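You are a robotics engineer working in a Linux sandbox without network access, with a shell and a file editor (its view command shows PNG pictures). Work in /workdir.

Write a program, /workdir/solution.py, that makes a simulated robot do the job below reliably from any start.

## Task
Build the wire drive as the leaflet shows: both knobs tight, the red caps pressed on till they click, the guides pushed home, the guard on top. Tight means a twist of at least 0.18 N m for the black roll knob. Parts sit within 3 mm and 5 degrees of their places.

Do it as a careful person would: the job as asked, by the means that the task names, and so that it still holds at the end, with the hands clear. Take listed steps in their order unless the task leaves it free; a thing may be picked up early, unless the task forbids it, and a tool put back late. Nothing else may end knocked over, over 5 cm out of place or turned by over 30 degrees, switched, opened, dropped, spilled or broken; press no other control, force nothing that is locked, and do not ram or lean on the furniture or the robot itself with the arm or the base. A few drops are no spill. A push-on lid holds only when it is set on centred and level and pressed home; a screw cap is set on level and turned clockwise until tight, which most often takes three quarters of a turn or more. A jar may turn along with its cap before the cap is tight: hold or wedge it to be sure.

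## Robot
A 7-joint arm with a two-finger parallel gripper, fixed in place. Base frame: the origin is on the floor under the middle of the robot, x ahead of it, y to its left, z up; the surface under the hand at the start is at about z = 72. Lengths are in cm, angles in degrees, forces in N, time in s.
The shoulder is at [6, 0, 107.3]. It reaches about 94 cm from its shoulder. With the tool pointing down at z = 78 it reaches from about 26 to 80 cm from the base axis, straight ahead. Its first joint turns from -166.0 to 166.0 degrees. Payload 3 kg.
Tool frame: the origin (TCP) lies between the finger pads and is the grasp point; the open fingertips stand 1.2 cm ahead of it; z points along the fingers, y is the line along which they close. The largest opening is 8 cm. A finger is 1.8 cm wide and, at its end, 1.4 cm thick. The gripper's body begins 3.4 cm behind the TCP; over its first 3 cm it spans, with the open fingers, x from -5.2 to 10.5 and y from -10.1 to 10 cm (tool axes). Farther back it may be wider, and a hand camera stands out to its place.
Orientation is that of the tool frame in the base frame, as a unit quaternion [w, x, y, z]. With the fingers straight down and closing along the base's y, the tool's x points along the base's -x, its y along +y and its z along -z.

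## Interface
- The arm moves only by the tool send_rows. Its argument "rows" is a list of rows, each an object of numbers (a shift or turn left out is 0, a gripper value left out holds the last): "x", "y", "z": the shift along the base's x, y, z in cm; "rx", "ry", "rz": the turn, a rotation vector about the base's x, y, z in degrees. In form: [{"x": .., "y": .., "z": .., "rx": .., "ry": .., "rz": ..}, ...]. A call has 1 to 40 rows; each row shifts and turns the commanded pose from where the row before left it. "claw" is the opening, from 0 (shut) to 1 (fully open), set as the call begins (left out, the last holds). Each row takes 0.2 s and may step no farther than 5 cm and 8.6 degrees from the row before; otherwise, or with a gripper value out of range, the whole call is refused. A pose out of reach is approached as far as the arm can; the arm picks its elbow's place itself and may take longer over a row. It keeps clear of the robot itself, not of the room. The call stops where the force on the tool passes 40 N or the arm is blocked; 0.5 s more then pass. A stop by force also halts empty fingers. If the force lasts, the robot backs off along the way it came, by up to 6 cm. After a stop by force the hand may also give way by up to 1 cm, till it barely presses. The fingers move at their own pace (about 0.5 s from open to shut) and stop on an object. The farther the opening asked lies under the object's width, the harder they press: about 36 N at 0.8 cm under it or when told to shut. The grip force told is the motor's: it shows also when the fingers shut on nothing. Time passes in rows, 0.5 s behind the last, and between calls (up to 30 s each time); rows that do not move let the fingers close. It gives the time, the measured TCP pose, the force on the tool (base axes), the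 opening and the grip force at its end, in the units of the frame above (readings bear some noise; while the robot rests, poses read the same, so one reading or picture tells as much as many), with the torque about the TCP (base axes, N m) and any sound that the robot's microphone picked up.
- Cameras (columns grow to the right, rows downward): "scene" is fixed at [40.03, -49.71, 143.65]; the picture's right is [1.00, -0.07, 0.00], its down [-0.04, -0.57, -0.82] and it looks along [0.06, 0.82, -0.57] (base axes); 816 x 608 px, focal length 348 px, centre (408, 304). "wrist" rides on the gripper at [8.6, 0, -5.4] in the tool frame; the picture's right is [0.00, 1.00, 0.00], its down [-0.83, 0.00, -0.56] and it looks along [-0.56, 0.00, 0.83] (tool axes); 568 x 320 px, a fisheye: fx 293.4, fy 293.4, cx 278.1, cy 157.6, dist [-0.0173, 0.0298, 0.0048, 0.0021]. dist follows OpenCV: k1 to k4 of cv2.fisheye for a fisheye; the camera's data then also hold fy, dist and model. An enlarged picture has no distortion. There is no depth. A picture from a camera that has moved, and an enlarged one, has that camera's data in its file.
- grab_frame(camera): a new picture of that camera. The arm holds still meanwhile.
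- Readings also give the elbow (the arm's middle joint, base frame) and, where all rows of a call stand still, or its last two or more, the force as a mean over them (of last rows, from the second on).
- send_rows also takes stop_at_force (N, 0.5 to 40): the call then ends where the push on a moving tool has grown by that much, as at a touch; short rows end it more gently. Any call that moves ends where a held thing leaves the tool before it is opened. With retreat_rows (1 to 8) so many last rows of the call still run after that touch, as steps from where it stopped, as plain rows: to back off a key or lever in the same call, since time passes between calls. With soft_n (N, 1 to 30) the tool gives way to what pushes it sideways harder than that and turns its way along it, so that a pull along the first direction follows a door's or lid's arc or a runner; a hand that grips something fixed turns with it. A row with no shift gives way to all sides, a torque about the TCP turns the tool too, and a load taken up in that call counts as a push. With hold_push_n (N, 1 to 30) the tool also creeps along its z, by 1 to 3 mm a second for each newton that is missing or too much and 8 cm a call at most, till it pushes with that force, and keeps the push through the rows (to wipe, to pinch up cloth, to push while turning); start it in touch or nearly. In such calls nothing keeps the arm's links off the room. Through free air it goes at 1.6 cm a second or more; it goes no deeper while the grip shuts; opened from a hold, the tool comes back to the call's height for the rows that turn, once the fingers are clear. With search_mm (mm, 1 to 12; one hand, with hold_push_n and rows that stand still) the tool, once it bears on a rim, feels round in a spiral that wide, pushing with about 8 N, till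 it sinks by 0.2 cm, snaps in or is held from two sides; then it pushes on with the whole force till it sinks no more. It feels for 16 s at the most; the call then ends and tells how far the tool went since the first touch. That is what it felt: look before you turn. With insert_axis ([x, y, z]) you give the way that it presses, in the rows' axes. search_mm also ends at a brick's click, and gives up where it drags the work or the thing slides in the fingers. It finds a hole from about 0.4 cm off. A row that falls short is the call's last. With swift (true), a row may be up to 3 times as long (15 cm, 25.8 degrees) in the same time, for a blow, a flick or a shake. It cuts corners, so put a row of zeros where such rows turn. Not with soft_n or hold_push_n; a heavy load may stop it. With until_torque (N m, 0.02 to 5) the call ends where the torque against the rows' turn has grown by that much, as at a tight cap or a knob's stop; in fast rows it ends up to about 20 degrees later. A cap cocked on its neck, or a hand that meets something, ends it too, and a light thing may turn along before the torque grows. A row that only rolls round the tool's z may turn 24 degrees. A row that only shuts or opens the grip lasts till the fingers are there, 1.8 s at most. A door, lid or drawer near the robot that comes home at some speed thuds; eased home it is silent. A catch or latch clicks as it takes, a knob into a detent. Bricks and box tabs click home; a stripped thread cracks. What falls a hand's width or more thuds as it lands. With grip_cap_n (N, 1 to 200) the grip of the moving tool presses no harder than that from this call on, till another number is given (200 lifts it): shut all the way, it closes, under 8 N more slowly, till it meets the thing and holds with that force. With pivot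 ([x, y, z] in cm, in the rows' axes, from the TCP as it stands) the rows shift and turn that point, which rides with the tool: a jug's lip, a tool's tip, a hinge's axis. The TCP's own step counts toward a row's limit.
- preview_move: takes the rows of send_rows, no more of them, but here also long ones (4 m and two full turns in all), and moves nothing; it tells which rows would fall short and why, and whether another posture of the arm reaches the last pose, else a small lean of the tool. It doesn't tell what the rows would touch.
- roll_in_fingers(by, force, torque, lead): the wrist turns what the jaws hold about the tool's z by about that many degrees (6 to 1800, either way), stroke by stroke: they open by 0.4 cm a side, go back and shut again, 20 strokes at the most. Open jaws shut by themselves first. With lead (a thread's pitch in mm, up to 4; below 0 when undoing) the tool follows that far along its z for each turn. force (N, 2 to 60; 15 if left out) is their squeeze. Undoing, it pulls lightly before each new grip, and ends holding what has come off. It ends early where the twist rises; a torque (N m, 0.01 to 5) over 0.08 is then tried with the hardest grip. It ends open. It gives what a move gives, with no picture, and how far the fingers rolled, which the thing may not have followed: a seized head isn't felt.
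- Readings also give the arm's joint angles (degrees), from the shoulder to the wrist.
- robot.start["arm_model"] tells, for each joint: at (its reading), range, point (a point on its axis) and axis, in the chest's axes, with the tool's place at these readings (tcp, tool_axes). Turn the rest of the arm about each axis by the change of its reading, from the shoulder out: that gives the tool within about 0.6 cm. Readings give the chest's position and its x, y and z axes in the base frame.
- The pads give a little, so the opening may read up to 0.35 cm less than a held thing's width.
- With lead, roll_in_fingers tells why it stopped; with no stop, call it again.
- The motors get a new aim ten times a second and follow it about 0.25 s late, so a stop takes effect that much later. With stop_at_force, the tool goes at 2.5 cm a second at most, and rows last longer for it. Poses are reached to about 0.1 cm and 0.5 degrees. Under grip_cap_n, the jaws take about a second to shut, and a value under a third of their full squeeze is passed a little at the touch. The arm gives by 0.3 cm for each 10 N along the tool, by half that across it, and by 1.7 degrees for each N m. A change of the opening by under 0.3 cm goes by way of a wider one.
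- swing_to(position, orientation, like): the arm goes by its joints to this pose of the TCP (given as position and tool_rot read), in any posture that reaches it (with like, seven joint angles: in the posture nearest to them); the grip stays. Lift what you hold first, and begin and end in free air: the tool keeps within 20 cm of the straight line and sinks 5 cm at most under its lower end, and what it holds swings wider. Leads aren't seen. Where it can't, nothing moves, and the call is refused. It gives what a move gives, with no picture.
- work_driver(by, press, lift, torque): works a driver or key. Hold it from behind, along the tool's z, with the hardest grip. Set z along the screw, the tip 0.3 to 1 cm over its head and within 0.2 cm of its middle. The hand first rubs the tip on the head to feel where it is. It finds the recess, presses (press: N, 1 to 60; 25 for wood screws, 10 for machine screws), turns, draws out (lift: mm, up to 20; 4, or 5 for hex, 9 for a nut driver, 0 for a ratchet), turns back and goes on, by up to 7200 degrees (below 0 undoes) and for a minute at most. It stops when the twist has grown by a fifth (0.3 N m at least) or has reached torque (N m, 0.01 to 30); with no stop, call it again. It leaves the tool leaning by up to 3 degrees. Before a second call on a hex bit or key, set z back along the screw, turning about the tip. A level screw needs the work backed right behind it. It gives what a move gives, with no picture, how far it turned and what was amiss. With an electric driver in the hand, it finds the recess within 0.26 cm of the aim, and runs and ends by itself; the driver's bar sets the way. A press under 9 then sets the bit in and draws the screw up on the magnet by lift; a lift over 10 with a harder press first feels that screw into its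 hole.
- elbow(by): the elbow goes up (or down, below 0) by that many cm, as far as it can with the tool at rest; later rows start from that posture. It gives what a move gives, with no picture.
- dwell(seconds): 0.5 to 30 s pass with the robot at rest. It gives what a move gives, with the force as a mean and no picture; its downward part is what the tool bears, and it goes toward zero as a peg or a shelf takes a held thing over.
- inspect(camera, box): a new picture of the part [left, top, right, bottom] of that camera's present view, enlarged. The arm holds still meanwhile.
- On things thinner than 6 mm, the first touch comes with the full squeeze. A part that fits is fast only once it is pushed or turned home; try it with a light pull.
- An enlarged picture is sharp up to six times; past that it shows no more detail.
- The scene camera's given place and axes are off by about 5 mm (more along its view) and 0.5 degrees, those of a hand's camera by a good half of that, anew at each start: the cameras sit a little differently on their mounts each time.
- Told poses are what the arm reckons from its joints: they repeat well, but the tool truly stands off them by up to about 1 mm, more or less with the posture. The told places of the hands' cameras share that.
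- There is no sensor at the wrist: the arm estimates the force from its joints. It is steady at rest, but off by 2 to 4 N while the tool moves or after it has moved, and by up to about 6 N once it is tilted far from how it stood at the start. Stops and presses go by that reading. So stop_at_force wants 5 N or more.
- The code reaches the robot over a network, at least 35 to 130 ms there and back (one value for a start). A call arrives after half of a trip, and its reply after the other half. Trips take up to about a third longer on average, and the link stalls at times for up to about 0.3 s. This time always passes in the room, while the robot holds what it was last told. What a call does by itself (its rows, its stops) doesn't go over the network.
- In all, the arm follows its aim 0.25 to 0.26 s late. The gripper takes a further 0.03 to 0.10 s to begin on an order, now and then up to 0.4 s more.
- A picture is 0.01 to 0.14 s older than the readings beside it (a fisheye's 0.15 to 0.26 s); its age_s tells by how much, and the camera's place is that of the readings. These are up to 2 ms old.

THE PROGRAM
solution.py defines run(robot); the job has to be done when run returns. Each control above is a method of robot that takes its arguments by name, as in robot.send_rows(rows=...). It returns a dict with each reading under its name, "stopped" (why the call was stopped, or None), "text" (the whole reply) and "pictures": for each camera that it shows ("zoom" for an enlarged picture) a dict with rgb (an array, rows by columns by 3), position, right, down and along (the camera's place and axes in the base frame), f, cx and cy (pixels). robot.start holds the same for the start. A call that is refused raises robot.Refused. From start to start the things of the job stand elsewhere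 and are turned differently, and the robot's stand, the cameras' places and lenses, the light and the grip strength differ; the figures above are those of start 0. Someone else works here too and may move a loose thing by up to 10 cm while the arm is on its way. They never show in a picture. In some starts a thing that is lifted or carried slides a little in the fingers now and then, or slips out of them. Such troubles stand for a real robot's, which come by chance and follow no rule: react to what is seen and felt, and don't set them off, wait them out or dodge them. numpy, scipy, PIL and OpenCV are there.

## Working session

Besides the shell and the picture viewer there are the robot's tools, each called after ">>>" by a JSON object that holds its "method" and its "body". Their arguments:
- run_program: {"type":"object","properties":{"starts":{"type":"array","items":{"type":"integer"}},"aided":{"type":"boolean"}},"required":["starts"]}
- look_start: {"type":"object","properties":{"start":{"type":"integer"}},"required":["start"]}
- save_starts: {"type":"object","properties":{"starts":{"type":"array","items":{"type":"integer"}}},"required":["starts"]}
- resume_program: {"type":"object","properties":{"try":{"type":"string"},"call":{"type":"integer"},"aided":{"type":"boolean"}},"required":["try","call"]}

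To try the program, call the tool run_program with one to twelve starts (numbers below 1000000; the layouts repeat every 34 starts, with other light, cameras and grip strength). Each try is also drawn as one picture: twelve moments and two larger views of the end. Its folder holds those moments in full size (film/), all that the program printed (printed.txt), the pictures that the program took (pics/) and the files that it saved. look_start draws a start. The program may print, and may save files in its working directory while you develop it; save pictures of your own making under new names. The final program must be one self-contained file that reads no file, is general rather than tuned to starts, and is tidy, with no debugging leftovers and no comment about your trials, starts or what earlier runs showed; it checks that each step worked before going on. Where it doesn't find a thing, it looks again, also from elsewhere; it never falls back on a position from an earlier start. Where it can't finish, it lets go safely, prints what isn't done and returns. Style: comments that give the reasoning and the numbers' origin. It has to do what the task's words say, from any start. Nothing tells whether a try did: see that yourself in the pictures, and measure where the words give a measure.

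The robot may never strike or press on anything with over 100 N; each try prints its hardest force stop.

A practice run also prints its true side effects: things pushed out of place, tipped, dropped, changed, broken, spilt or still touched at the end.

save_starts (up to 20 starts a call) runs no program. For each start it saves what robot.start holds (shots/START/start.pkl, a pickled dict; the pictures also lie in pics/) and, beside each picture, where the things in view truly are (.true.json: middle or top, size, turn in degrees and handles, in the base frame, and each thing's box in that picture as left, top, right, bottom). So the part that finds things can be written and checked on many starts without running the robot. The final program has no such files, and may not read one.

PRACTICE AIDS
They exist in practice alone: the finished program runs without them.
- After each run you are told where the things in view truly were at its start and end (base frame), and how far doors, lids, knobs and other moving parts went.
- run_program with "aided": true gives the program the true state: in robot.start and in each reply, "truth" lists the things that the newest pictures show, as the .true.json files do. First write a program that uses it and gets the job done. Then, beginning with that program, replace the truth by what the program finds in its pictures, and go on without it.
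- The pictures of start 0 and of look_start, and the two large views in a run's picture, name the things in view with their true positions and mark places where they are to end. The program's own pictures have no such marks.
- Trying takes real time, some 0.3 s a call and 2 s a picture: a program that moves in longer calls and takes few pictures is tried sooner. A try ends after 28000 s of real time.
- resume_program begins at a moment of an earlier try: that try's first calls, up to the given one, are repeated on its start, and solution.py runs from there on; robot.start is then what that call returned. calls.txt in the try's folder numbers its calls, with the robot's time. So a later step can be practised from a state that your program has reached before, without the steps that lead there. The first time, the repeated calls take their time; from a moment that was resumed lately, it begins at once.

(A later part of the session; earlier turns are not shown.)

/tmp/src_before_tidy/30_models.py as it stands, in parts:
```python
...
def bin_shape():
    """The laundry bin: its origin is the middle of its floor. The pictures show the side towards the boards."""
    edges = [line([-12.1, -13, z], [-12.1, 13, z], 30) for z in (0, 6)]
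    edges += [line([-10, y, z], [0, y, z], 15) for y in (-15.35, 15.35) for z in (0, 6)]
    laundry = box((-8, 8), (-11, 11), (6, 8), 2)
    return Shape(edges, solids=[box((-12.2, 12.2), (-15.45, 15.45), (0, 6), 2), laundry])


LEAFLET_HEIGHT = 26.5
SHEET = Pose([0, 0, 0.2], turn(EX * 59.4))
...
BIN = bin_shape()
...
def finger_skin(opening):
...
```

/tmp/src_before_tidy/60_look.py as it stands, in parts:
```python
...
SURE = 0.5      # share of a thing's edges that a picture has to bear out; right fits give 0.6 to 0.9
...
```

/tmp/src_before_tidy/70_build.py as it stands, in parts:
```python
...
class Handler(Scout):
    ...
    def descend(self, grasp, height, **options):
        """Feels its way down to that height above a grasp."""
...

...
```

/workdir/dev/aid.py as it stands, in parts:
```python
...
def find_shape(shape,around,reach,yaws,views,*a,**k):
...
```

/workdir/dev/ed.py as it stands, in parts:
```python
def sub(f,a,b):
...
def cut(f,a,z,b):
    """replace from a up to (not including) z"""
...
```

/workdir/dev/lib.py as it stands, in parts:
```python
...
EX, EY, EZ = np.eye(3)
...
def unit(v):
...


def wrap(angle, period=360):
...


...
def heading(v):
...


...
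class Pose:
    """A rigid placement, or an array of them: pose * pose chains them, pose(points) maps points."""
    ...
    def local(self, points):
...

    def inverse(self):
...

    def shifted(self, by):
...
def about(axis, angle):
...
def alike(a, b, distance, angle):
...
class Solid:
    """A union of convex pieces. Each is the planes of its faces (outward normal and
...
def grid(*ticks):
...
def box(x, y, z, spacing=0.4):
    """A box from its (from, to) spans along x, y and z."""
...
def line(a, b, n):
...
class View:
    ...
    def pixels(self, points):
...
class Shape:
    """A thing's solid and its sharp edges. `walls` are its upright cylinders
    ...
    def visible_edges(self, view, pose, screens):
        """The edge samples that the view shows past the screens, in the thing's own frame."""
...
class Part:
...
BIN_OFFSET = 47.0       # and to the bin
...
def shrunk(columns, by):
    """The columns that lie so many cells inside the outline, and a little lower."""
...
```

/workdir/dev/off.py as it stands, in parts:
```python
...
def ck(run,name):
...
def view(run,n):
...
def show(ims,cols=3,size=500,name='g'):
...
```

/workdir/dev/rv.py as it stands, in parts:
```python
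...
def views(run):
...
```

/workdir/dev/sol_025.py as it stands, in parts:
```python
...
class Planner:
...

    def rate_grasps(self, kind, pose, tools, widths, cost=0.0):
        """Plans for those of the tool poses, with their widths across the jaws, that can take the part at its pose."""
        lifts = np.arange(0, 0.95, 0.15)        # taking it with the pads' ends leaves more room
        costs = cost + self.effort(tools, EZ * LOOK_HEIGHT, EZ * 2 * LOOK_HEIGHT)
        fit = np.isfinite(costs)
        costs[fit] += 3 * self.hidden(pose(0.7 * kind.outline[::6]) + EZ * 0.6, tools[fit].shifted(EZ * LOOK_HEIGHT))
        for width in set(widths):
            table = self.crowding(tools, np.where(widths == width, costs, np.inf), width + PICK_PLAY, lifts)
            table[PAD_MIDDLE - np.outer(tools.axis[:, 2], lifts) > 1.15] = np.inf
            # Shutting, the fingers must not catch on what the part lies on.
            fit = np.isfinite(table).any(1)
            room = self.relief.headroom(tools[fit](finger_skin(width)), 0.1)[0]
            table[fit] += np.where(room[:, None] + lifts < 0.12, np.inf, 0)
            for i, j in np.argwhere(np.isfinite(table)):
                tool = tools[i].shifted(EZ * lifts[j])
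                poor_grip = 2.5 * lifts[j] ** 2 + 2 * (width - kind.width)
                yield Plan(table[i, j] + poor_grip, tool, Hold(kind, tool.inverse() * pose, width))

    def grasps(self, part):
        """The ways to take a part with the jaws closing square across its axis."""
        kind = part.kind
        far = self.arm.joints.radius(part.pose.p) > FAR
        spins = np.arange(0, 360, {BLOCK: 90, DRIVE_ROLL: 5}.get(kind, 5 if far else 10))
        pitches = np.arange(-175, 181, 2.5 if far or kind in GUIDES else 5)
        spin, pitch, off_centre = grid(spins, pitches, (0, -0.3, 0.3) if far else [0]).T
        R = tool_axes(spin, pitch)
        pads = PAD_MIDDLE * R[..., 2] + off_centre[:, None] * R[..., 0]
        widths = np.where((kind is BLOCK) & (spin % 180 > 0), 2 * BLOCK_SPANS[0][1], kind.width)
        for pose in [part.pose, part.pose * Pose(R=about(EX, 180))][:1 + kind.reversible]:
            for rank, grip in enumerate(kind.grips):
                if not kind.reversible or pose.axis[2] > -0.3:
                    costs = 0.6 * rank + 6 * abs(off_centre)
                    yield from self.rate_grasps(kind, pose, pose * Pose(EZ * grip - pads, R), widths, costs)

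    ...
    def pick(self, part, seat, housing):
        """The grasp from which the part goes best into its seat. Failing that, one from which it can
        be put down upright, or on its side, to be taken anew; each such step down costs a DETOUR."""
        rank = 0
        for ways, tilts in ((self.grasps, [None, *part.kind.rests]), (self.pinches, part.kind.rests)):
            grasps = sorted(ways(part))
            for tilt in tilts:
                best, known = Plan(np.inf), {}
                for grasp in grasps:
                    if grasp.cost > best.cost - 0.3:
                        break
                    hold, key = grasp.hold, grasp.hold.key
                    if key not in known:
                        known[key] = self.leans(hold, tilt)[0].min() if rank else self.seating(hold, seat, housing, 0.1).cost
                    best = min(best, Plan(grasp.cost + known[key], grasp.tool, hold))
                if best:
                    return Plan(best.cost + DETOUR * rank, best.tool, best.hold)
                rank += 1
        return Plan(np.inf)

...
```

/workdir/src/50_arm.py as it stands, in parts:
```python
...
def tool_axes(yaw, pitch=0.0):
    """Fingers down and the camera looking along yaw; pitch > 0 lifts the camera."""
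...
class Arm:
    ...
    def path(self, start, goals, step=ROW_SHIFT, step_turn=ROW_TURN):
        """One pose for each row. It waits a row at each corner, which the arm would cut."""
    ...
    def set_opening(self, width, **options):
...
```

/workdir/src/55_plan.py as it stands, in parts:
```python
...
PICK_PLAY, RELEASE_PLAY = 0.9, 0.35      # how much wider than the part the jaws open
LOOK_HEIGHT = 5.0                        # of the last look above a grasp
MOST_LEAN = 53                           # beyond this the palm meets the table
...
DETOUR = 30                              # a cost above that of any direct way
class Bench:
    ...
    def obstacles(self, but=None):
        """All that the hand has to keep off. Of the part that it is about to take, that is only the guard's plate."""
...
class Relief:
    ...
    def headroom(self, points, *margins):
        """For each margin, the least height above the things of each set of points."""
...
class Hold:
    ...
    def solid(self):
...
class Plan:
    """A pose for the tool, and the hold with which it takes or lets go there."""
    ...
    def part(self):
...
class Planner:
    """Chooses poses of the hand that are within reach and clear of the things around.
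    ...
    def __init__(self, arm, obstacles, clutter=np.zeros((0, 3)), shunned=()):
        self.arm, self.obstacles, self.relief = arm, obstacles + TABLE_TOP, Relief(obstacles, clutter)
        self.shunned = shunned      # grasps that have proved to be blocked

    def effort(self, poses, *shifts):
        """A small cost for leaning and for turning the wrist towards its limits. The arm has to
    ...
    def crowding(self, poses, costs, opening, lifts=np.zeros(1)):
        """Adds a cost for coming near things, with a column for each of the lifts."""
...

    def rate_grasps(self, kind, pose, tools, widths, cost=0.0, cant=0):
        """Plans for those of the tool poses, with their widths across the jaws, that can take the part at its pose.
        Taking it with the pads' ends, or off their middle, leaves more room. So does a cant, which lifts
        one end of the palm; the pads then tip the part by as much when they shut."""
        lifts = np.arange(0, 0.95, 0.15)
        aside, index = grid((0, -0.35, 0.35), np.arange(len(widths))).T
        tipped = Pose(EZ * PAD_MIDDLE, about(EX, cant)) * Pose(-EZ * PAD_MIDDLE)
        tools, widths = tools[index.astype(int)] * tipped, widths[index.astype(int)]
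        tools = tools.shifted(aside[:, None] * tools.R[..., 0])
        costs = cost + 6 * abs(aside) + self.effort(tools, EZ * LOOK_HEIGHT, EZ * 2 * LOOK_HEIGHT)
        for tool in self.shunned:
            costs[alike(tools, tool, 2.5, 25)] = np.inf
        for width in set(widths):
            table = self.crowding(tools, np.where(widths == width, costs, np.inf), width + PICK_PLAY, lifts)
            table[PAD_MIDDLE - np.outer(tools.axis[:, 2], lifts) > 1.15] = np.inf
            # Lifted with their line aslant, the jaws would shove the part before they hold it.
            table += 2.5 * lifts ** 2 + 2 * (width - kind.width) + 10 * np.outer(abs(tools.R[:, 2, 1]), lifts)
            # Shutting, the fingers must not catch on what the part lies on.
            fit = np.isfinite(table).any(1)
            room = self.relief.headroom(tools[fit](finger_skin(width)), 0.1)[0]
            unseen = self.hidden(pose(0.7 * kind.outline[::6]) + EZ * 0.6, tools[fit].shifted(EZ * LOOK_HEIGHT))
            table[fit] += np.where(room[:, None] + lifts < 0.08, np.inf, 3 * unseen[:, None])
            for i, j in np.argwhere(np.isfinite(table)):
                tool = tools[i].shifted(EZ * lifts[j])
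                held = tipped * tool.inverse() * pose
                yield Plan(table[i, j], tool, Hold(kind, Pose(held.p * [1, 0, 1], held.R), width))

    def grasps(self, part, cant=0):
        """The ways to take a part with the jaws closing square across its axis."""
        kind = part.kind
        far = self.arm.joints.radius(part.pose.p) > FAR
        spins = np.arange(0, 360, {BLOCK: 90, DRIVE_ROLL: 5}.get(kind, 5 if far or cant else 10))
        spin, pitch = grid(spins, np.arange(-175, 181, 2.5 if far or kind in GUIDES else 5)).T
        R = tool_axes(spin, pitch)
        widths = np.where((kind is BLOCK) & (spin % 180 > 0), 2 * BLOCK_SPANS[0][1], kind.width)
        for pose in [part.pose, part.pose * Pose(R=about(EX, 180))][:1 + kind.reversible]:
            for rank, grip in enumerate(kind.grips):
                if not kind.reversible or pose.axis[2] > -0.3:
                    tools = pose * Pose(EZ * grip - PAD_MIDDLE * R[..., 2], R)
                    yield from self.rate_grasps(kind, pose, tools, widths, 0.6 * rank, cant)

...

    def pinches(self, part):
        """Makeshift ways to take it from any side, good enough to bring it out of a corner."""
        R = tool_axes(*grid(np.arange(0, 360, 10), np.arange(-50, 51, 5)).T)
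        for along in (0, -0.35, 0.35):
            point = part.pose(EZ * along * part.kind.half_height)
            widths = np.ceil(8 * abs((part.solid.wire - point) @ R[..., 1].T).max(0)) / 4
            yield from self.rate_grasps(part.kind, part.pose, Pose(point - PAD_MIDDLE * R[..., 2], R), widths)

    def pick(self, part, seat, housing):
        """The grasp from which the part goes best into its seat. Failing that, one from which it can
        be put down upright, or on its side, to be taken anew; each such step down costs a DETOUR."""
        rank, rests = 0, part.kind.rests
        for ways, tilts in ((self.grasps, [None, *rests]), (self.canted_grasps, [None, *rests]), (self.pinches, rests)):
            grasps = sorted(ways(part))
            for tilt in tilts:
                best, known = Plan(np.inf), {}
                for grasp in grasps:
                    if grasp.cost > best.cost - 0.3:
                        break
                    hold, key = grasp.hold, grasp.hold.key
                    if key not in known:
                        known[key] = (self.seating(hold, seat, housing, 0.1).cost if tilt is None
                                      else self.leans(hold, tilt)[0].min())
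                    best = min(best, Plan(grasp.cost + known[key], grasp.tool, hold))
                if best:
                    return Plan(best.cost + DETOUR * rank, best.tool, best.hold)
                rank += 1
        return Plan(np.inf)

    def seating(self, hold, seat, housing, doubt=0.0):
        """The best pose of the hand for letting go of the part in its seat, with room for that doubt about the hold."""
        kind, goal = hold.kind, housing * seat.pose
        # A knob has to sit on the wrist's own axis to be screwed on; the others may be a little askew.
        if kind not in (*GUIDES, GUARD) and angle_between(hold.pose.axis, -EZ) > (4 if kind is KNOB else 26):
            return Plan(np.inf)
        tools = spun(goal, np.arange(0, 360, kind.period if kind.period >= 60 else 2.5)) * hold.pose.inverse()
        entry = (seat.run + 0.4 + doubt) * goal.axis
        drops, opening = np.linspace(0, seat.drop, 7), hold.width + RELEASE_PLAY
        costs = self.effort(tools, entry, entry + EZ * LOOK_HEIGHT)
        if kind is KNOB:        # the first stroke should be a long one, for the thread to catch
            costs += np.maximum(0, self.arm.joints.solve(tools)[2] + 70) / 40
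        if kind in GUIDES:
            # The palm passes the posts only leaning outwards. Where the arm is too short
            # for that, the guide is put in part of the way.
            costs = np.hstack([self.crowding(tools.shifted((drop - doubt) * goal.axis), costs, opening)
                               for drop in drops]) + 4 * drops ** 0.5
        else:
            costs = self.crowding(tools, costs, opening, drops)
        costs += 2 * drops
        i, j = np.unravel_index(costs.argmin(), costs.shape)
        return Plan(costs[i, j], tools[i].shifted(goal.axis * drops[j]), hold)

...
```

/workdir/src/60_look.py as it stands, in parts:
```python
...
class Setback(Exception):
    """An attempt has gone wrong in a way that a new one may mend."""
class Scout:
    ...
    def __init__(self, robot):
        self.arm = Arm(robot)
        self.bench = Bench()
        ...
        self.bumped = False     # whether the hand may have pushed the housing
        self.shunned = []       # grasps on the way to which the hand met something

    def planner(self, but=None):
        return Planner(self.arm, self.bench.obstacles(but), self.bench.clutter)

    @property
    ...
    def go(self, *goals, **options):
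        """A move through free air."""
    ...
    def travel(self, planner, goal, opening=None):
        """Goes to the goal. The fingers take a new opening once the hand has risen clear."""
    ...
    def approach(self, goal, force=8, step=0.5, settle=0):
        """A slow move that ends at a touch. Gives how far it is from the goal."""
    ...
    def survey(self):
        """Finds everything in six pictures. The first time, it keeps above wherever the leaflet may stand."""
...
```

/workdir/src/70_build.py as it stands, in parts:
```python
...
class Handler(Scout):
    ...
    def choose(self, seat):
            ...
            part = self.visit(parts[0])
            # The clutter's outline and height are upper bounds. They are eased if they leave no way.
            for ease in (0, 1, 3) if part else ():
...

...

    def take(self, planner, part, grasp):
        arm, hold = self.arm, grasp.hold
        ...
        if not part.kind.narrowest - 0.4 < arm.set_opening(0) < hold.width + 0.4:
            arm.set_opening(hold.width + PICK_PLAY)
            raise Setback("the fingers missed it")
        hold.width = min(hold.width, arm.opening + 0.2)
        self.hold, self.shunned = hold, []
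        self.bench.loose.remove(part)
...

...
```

View /workdir/v/g.jpg

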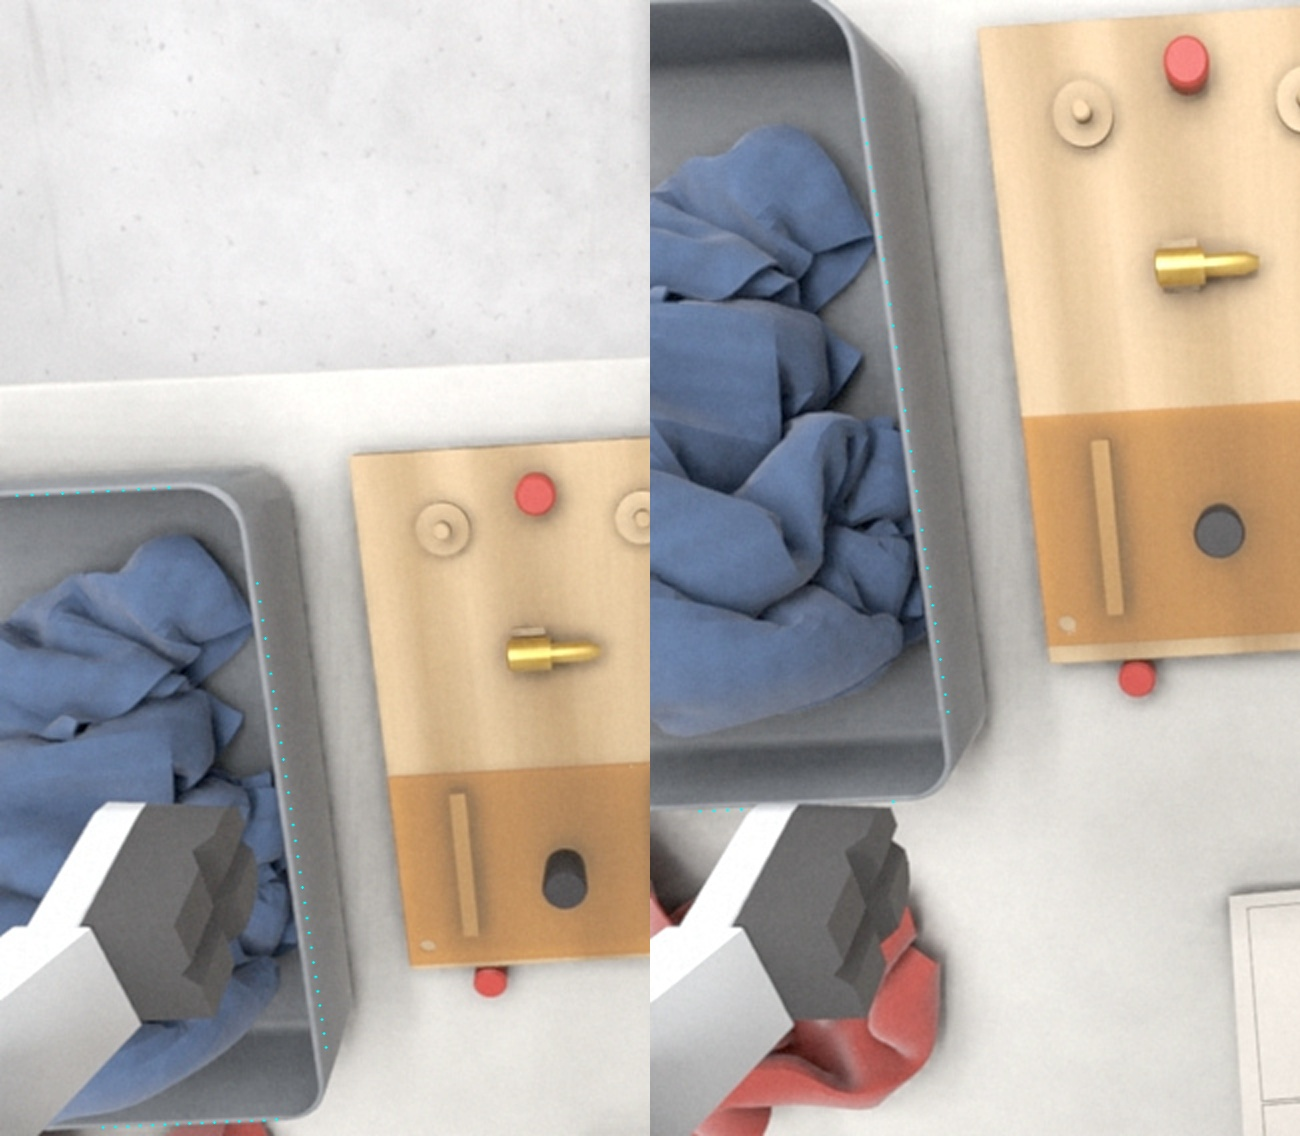

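```bash
cd /workdir; export OMP_NUM_THREADS=1 OPENBLAS_NUM_THREADS=1; cp -r src /tmp/src_028; cat > /tmp/e.py <<'E'
from ed import *
f='src/30_models.py'
cut(f,'''    edges = [line([-12.1, -13, z]''','''LEAFLET_HEIGHT = 26.5''','''    edges = [line([-12.2, -13, z], [-12.2, 13, z], 30) for z in (0, 6)]
    edges += [line([-10, y, z], [0, y, z], 15) for y in (-15.4, 15.4) for z in (0, 6)]
    laundry = box((-8, 8), (-11, 11), (6, 8), 2)
    return Shape(edges, solids=[box((-12.2, 12.2), (-15.4, 15.4), (0, 6), 2), laundry])


''')
f='src/55_plan.py'
cut(f,'''    def rate_grasps(''','''        tools = tools.shifted(aside[:, None]''','''    def rate_grasps(self, kind, pose, tools, widths, cost=0.0):
        """Plans for those of the tool poses, with their widths across the jaws, that can take the part at its pose.
        Taking it with the pads' ends, or off their middle, leaves more room."""
        lifts = np.arange(0, 0.95, 0.15)
        aside, index = grid((0, -0.35, 0.35), np.arange(len(widths))).T
        tools, widths = tools[index.astype(int)], widths[index.astype(int)]
''')
sub(f,'held = tipped * tool.inverse() * pose','held = tool.inverse() * pose')
sub(f,'def grasps(self, part, cant=0):','def grasps(self, part):')
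sub(f,'5 if far or cant else 10','5 if far else 10')
cut(f,'''0.6 * rank, cant)''','''    def pinches''','''0.6 * rank)

''')
sub(f,'''        rank, rests = 0, part.kind.rests
        for ways, tilts in ((self.grasps, [None, *rests]), (self.canted_grasps, [None, *rests]), (self.pinches, rests)):
''','''        rank = 0
        for ways, tilts in ((self.grasps, [None, *part.kind.rests]), (self.pinches, part.kind.rests)):
''')
sub(f,'''    def seating(self''','''    def pushing(self, part, way, length):
        """The best pose from which the shut fingers push the part that far, with one of their four flat sides."""
        wire, across = part.solid.wire, np.cross(EZ, way)
        side, pitch, aside = grid(range(0, 360, 90), range(-30, 31, 10), (0, -0.4, 0.4)).T
        R = tool_axes(heading(way) + side, pitch)
        skin = Pose(np.zeros((len(R), 3)), R)(finger_skin(0))
        height = wire[:, 2].min() + 0.2 - skin[..., 2].min(1)
        front = np.where(skin[..., 2] + height[:, None] < wire[:, 2].max() + 0.3, skin @ way, -np.inf).max(1)
        ahead = (wire @ way).min() - PUSH_PLAY - front
        sideways = (part.pose.p - 1.2 * R[..., 2]) @ across + aside
        tools = Pose(np.c_[ahead, sideways, height] @ [way, across, EZ], R)
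        costs = self.effort(tools, EZ * LOOK_HEIGHT, way * length) + 2 * abs(aside)
        for tool in self.shunned:
            costs[alike(tools, tool, 1.0, 25)] = np.inf
        stations = np.linspace(0, length + PUSH_PLAY, 8)
        costs = np.max([self.crowding(tools.shifted(way * along), costs, 0)[:, 0] for along in stations], 0)
        room = self.relief.headroom(part.pose(0.7 * part.kind.outline) + np.outer(stations, way)[:, None], 0.1)[0]
        return Plan(costs.min() if room.min() > min(0, room[0]) - 0.1 else np.inf, tools[costs.argmin()])

    def dislodging(self, part, seat, bench):
        """A short push after which a cornered part can be taken: the plan for it, and the part's shift."""
        best, shift = Plan(np.inf), None
        for length in (2.5, 5, 8):
            for way in about(EZ, bench.table.yaw + np.arange(0, 360, 22.5)) @ EX:
                push, moved = self.pushing(part, way, length), Part(part.kind, part.pose.shifted(way * length))
                # It keeps off the table's near edge.
                if push and bench.table.local(moved.pose.p)[1] > min(-14, bench.table.local(part.pose.p)[1] - 0.5):
                    push.cost += length / 2 + self.pick(moved, seat, bench.housing).cost
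                    best, shift = (push, way * length) if push < best else (best, shift)
            if best.cost < DETOUR:
                break
        return best, shift

    def seating(self''')
sub(f,'''LOOK_HEIGHT = 5.0 ''','''PUSH_PLAY = 0.45                         # between a part and the fingers that come down to push it
LOOK_HEIGHT = 5.0 ''')
f='src/60_look.py'
sub(f,'''    def planner(self, but=None):
        return Planner(self.arm, self.bench.obstacles(but), self.bench.clutter)
''','''    def planner(self, but=None, ease=0):
        return Planner(self.arm, self.bench.obstacles(but), shrunk(self.bench.clutter, ease), self.shunned)
''')
f='src/70_build.py'
cut(f,'''            # The clutter's outline and height''','''        self.shunned = []
        self.survey()''','''            if part is None:
                continue
            # The clutter's outline and height are upper bounds. They are eased if they leave no way.
            for ease in (0, 1, 3):
                planner = self.planner(part, ease)
                grasp = planner.pick(part, seat, bench.housing)
                if grasp:
                    return planner, part, grasp
            if part.score < SURE or not self.dislodge(part, seat):
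                blocked.append(part)
''')
sub(f,'''    def take(self''','''    def dislodge(self, part, seat):
        """Pushes a part out of a corner where the jaws have no room. False if there is no way to."""
        push, shift = self.planner(part).dislodging(part, seat, self.bench)
        if push:
            self.travel(self.planner(), push.tool.shifted(EZ * LOOK_HEIGHT), 0.0)
            self.descend(push.tool, 0)
            self.approach(push.tool.shifted(shift + PUSH_PLAY * unit(shift)), force=6)
            part.pose = part.pose.shifted(self.arm.pose.p - push.tool.p - PUSH_PLAY * unit(shift))
            self.go(self.arm.aim.shifted(-PUSH_PLAY * unit(shift)))
            self.go(self.arm.aim.shifted(EZ * LOOK_HEIGHT), step=2)
        return bool(push)

    def take(self''')
sub(f,'''            arm.set_opening(hold.width + PICK_PLAY)
            raise Setback("the fingers missed it")
''','''            arm.set_opening(hold.width + PICK_PLAY)
            self.shunned += [pose] * (self.setbacks > 0)        # a single miss may be chance
            raise Setback("the fingers missed it")
''')
sub('src/60_look.py','''# grasps on the way to which the hand met something''','''# poses of the hand in which it met something, or missed its part''')
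sub('src/55_plan.py','''# grasps that have proved to be blocked''','''# poses of the hand that have proved to be of no use''')
E
PYTHONPATH=$PYTHONPATH:/workdir/dev python3 /tmp/e.py; awk 'length>120{print FILENAME":"FNR": "length}' src/*.py; dev/build.sh dev/aid.py; cat > /tmp/a.py <<'E'
import sys,json,os; sys.path.insert(0,'/workdir/dev')
from off import *
ds={int(d.split('start')[1])%34:d for a in ('023','024','025','026','028') for d in sorted(glob.glob(f'/workdir/runs/{a}*')) if os.path.exists(d+'/ck_survey1.pkl')}
ims=[]
for n in sorted(ds):
    run=os.path.basename(ds[n]); b=ck(run,'survey1'); T=b.bench.table; views=[view(run,i) for i in (5,6)]
    P,a=find_shape(BIN, T * Pose(EX * BIN_OFFSET), 7, range(-12, 13, 2), views, play=0.01)
    print(n,round(a,2),T.local(P.p)[:2].round(1),round(wrap(P.yaw-T.yaw)),end=' | ')
    if n==33: print(P.p)
    v=views[1]; im=(255*(v.rgb/255.)**.75).astype(np.uint8).copy()
    for u in v.pixels(P(BIN.visible_edges(v,P,Solid())[:,:3])): cv2.circle(im,tuple(u.round().astype(int).tolist()),3,(0,255,255),-1)
    ims.append(im)
show(ims,7,225)
E
python3 /tmp/a.py
```

```text
0 0.77 [46.7  0.8] 0 | 1 0.66 [45.1  0.9] 0 | 2 0.82 [46.9  1.3] 0 | 3 0.93 [46.4  0.1] 0 | 4 0.76 [46.2  0.1] 0 | 5 0.77 [48.4  2. ] 3 | 6 0.67 [46.2 -3.8] -6 | 7 0.74 [45.9 -2.8] -3 | 8 0.87 [46.2  0.1] 0 | 9 0.59 [45.7  1.2] -1 | 10 0.67 [46.4  0.2] 0 | 11 0.87 [47.2  4.7] 3 | 12 0.65 [45.2 -1.2] -4 | 13 0.59 [45.5  1.3] -1 | 14 0.52 [44.3 -0.4] -4 | 15 0.81 [46.3  0.2] 0 | 16 0.73 [46.5  0.6] 0 | 17 0.78 [46.1  2.4] 3 | 19 0.72 [46.9  0.1] 0 | 20 0.63 [47.2 -0.1] -1 | 21 0.87 [46.2 -0.1] 0 | 22 0.77 [43.7  0.7] 0 | 23 0.77 [44.3 -3.8] -6 | 24 0.75 [45.9 -6.1] -6 | 25 0.77 [46.2 -0.3] 0 | 26 0.88 [45.4  2. ] 0 | 27 0.72 [46.1 -0.1] 0 | 28 0.65 [46.4 -2.4] -4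 | 29 0.69 [46.2 -0.2] -3 | 30 0.62 [46.7  2.2] -1 | 31 0.74 [46.4  0.8] 0 | 32 0.64 [47.  -3.3] 0 | 33 0.77 [46.9  2.3] -1 | [78.729 -6.529 72.   ]
```

View /workdir/v/g.jpg

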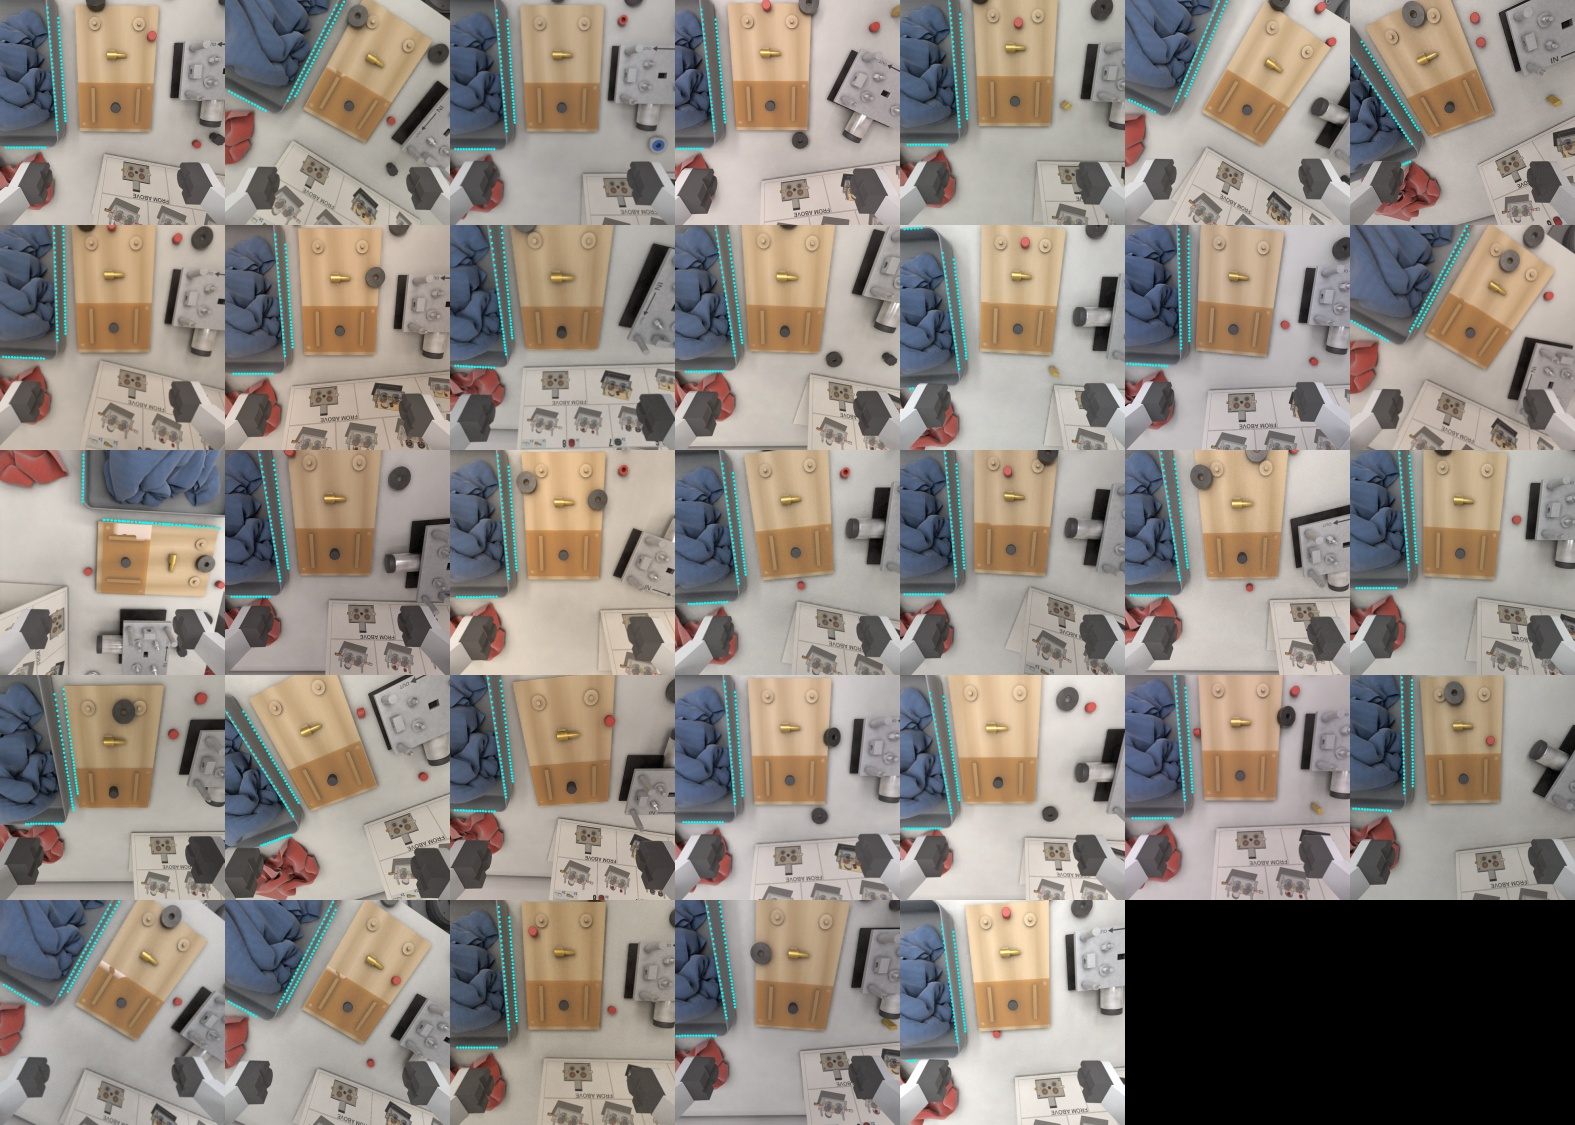

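```bash
cd /workdir && ls && wc -l src/*.py && cat dev/build.sh && cat dev/aid.py && cat dev/off.py
```

```text
data
dev
pics
runs
shots
solution.py
src
start0
v
    11 src/00_head.py
   247 src/10_geometry.py
    96 src/20_view.py
    93 src/25_fit.py
   230 src/30_models.py
   236 src/35_find.py
   110 src/40_survey.py
   182 src/50_arm.py
   422 src/55_plan.py
   225 src/60_look.py
   158 src/70_build.py
   283 src/80_assemble.py
    11 src/90_run.py
  2304 total
#!/bin/bash
cd /workdir; cat src/*.py "$@" > solution.py; cat src/*.py > dev/lib.py; python3 -c "import ast;ast.parse(open('solution.py').read())"


# ---- development only ----
import pickle,time
np.set_printoptions(suppress=True,precision=3,linewidth=170)
LOG=[]
def log(*a): print(f"[{LOG[0].arm.reply.get('t',0):6.1f}]",*a,flush=True)
def ps(P): return f"{P.p.round(3)} {turn_vector(P.R).round(1)}"
PICS=[]; STORED=[]
_pic=Arm.picture
def _picture(self,point,radius):
    v=_pic(self,point,radius); v.n=len(PICS)+len(STORED); PICS.append(v); v.marks=[]; v.opening=self.opening; v.tool=self.pose; v.t=self.reply.get('t',0)
    if len(PICS)>7: flush(PICS.pop(0))
    return v
Arm.picture=_picture
def flush(v):
    im=(255*(v.rgb/255.)**.75).astype(np.uint8).copy()
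    for px,col in v.marks:
        for u in px: cv2.circle(im,tuple((u*16).astype(int).tolist()),12,col,-1,cv2.LINE_AA,4)
    cv2.imwrite(f'm{v.n:03d}.jpg',im[...,::-1])
    STORED.append(dict(jpg=cv2.imencode('.jpg',v.rgb,[cv2.IMWRITE_JPEG_QUALITY,97,cv2.IMWRITE_JPEG_SAMPLING_FACTOR,0x111111])[1],f=v.f,c=v.centre,cam=(v.camera.p,v.camera.R),tool=(v.tool.p,v.tool.R),opening=v.opening,t=v.t,note=getattr(v,'note',{})))
def dump_pics():
    for v in PICS: flush(v)
    pickle.dump(STORED,open('views.pkl','wb'))
def mark(v,shape,pose,screens,col): v.marks.append((v.pixels(pose(shape.visible_edges(v,pose,screens)[:,:3])),col))
def note(v,**k): v.note={**getattr(v,'note',{}),**k}
def wrap_method(cls,name,after):
    old=getattr(cls,name)
    def new(self,*a,**k):
        t=time.process_time(); r=old(self,*a,**k); after(self,r,time.process_time()-t,*a,**k); return r
    setattr(cls,name,new)
def _mh(b,r,dt,view,*a,**k):
    H=b.bench.housing; log(f'  housing #{view.n} {r} a={LASTFIT[0]:.2f}',ps(H)); mark(view,b.bench.drive_shape,H,(b.hold.solid.placed(b.arm.pose) if b.hold else Solid()),(0,255,0)); note(view,housing=(H.p,H.R),done=len(b.bench.done))
wrap_method(Scout,'measure_housing',_mh)
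def _mo(b,r,dt,view,*a,**k):
    h=b.hold
    if h is None: return
    log(f'  hold #{view.n} a={r:.2f} open {b.arm.opening}',h.pose.p.round(3),'axis',h.pose.axis.round(3),'spin',round(heading(h.pose.R[:,0]),1)); mark(view,h.kind.shape,b.arm.pose*h.pose,Solid(),(255,0,255)); note(view,hold=(h.kind.name,h.pose.p,h.pose.R))
wrap_method(Handler,'measure_hold',_mo)
def _fp(f,r,dt,*a,**k):
    log(f"  found #{getattr(f.view,'n','?')} {dt:.1f}s",[(p.kind.name.split()[0][:3]+p.kind.name.split()[-1],round(float(p.score),2),p.pose.p.round(2).tolist(),round(angle_between(p.pose.axis,EZ))) for p in r[:8]])
    for p in r: mark(f.view,p.kind.shape,p.pose,Solid(),(0,255,255))
wrap_method(Finder,'parts',_fp)
def _call(a,r,dt,control,aim=None,**k):
    n=len(k.pop('rows',[])); extra=[l for l in r['text'].split('\n') if any(w in l.lower() for w in('heard','sound','click','crack','thud','stop','rolled','felt','sank','went','short'))]
    if r['stopped'] or extra or VERBOSE: log(f'   {control} n={n}',k,'->',a.pose.p.round(3),'err',None if aim is None else (a.pose.p-aim.p).round(3),'F',a.force.round(1),'M',r['moment'],'op',a.opening,'|',[e[:110] for e in extra] or r['stopped'])
wrap_method(Arm,'call',_call)
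VERBOSE=False
import io,os
def save_ck(b,name):
    G=globals(); ids={id(v):k for k,v in G.items() if isinstance(v,(Kind,Shape,type)) and getattr(v,'__module__',__name__)==__name__}
    class P(pickle.Pickler):
        def persistent_id(s,o):
            if isinstance(o,Seat): return ('s',SEATS.index(o))
            if o is b.arm.robot: return ('r',0)
            if id(o) in ids: return ('g',ids[id(o)])
    mis=b.mishaps; b.mishaps=(); keep=b.arm.reply; b.arm.reply={'t':keep['t']}; b.arm.lens.known_slopes={}
    P(open(f'ck_{name}.pkl','wb')).dump(b); b.arm.reply=keep; b.mishaps=mis
def load_ck(robot,f):
    class U(pickle.Unpickler):
        def persistent_load(s,i): return SEATS[i[1]] if i[0]=='s' else robot if i[0]=='r' else globals()[i[1]]
    b=U(open(f,'rb')).load(); b.arm.read(robot.start); return b
def _is(b,r,dt,seat):
    v=PICS[-1]; mark(v,seat.kind.shape,b.bench.housing*seat.pose*r[0],Solid(),(255,0,255)); log(f'  seated #{v.n} a={r[1]:.2f}',ps(r[0]))
wrap_method(Builder,'inspect_seat',_is)
wrap_method(Builder,'proud',lambda b,r,dt,seat:log('  proud',round(r,2),'F',b.arm.force.round(1)))
def _en(b,r,dt,seat,tool):
    home=b.bench.housing*seat.pose; tip=(b.arm.pose*b.hold.pose)(-EZ*seat.kind.half_height); d=tip-home.p; y=tool.R[:,1]
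    log('  entered',seat.kind.name,'|',round(float(d@np.cross(y,home.axis)),3),round(float(d@y),3))
wrap_method(Builder,'enter',_en)
wrap_method(Builder,'twist',lambda b,r,dt:log('  twist',round(r,3),'grip',b.arm.reply['finger_force'],b.arm.pose.p))
wrap_method(Builder,'screw',lambda b,r,dt,*a:log('  screwed',round(r,3)))
wrap_method(Planner,'sweep',lambda b,r,dt,*a:log('  sweep',r))

LASTFIT=[0]
_fit=fit
def fit(*a,**k):
    r=_fit(*a,**k); LASTFIT[0]=r[1]; return r
_fs=find_shape
def find_shape(shape,around,reach,yaws,views,*a,**k):
    t=time.process_time(); r=_fs(shape,around,reach,yaws,views,*a,**k); name=[n for n,v in globals().items() if v is shape] or ['GUARD' if shape is GUARD.shape else 'DRIVE']
    log(f'  shape {name[0]} a={r[1]:.2f}',ps(r[0]),round(time.process_time()-t,1),'s')
    for v in views:
        if hasattr(v,'marks'): mark(v,shape,r[0],Solid(),(0,255,0))
    return r
def _sv(b,r,dt):
    log('  survey',round(dt),'s white',b.white,[(p.kind.name.split()[0][:3]+p.kind.name.split()[-1],round(float(p.score),2),p.pose.p.round(1).tolist()) for k in LOOSE_KINDS+[GUARD] for p in b.bench.likeliest(k)[:b.bench.wanted(k)+1]]); SURVEYS.append(0); save_ck(b,f'survey{len(SURVEYS)}')
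wrap_method(Scout,'survey',_sv)
wrap_method(Handler,'choose',lambda b,r,dt,seat:log('  plan',round(r[2].cost,2),r[2].tool.p,'yaw',round(tool_yaw(r[2].tool.R)),'lean',round(angle_between(r[2].tool.axis,-EZ)),r[2].hold.pose.p,'askew',round(angle_between(r[2].hold.pose.axis,-EZ)),f'{dt:.1f}s'))
wrap_method(Handler,'put_down',lambda b,r,dt,*a:log('  put down',b.bench.loose[-1].pose.p))
wrap_method(Builder,'press',lambda b,r,dt,*a:log('  pressed',r,b.arm.heard))
wrap_method(Handler,'take',lambda b,r,dt,*a:(log('  grip',b.arm.reply['finger_force']),save_ck(b,f'{len(b.bench.done)}_{b.arm.reply["t"]:.0f}h')))
_att=Builder.attempt
def _attempt(b,seat):
    if sum(n==len(b.bench.done) for n,_ in SETBACKS)>=MAXSET: raise KeyError("too many setbacks")
    log('===',len(b.bench.done),seat.kind.name,'(held)' if b.hold else ''); save_ck(b,f'{len(b.bench.done)}_{b.arm.reply["t"]:.0f}'); return _att(b,seat)
Builder.attempt=_attempt
_inst=Builder.install
def _install(b,pl,seat,plan):
    log('  seating',round(plan.cost,2),'yaw',round(wrap(tool_yaw(plan.tool.R)-b.bench.housing.yaw)),'drop',round((b.bench.housing*seat.pose).local(plan.part.p)[2],2)); return _inst(b,pl,seat,plan)
Builder.install=_install
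_init=Builder.__init__
def _init2(b,robot): _init(b,robot); LOG.append(b); b.mishaps=b.mishaps[:2]
Builder.__init__=_init2
wrap_method(Arm,'calibrate',lambda a,r,dt:log('calib',round(LASTFIT[0],2),a.lens.eye))
_run=run; CK=None
def run(robot):
    import traceback
    try:
        if CK:
            b=load_ck(robot,CK); LOG.append(b)
            for seat in SEATS[len(b.bench.done):NSEATS]:
                if not b.build(seat): break
            b.retire()
        else: _run(robot)
    except Exception: log('CRASH',traceback.format_exc())
    finally:
        dump_pics(); print('\n'*3+' '*2600); print('END',len(LOG[0].bench.done),'done;',SETBACKS)
SURVEYS=[]; MAXSET=5; NSEATS=14; SETBACKS=[]
_si=Setback.__init__
def _si2(e,*a): Exception.__init__(e,*a); log('SETBACK',*a); SETBACKS.append((len(LOG[0].bench.done),a[0][:30]))
Setback.__init__=_si2
import sys,pickle,time,glob,re; sys.path.insert(0,'/workdir/dev')
import lib
from lib import *
np.set_printoptions(suppress=True,precision=3,linewidth=170)
class FakeRobot:
    class Refused(Exception): pass
def ck(run,name):
    f=f'/workdir/runs/{run}/ck_{name}.pkl'
    if '*' in f: f=sorted(glob.glob(f),key=lambda s:int(re.findall(r'_(\d+)h?\.pkl',s)[0]))[0]
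    class U(pickle.Unpickler):
        def persistent_load(s,i): return SEATS[i[1]] if i[0]=='s' else FakeRobot if i[0]=='r' else getattr(lib,i[1])
    b=U(open(f,'rb')).load()
    if not hasattr(b.bench,'bin'): b.bench.bin=Solid()
    if not hasattr(b,'shunned'): b.shunned=[]
    return b
_V={}
def view(run,n):
    if run not in _V: _V.clear(); _V[run]=pickle.load(open(f'/workdir/runs/{run}/views.pkl','rb'))
    d=_V[run][n]; R=d['cam'][1]
    v=View(dict(rgb=cv2.imdecode(d['jpg'],1),f=d['f'],cx=d['c'][0],cy=d['c'][1],right=R[:,0],down=R[:,1],along=R[:,2],position=d['cam'][0])); v.tool=Pose(*d['tool'])
    v.opening=d['opening']; v.note=d['note']; v.t=d['t']; v.hand=(fingers(v.opening)+Solid(PALM.pieces[:1])).placed(v.tool); return v
def pp(parts): return [(p.kind.name.split()[0][:3]+p.kind.name.split()[-1],round(float(p.score),2),p.pose.p.round(2).tolist(),round(angle_between(p.pose.axis,EZ))) for p in parts]
def ps(P): return f"{P.p.round(3)} {turn_vector(P.R).round(1)}"
def draw(v,items=(),scale=1,gamma=.75):
    im=(255*(v.rgb/255.)**gamma).astype(np.uint8).copy()
    if scale!=1: im=cv2.resize(im,None,fx=scale,fy=scale,interpolation=cv2.INTER_CUBIC)
    for shape,pose in items:
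        for u in v.pixels(pose(shape.visible_edges(v,pose,Solid())[:,:3])): cv2.circle(im,tuple((((u+.5)*scale-.5)*16).astype(int).tolist()),12,(0,255,255),-1,cv2.LINE_AA,4)
    return im
def show(ims,cols=3,size=500,name='g'):
    ims=[cv2.resize(i if i.ndim==3 else np.repeat(np.uint8(255*np.clip(i,0,1))[...,None],3,2),(size,size),interpolation=cv2.INTER_AREA) for i in ims]
    ims+=[0*ims[0]]*(-len(ims)%cols)
    cv2.imwrite(f'/workdir/v/{name}.jpg',np.vstack([np.hstack(ims[i:i+cols]) for i in range(0,len(ims),cols)])[...,::-1])
def relief_image(b,pl,centre,half=25,marks=()):
    g=grid(np.arange(half,-half,-.1),np.arange(half,-half,-.1)); pts=np.c_[g+centre[:2],0*g[:,0]]
    h=-pl.relief.headroom(pts[:,None],0.1)[0].reshape(20*half,-1)-TABLE
    im=cv2.applyColorMap(np.uint8(np.clip(h/12,0,1)**.6*255),cv2.COLORMAP_TURBO)[...,::-1].copy()
    for p in marks:
        for q in np.atleast_2d(p): cv2.circle(im,(int((centre[1]+half-q[1])*10),int((centre[0]+half-q[0])*10)),1,(255,255,255),-1)
    return im
```

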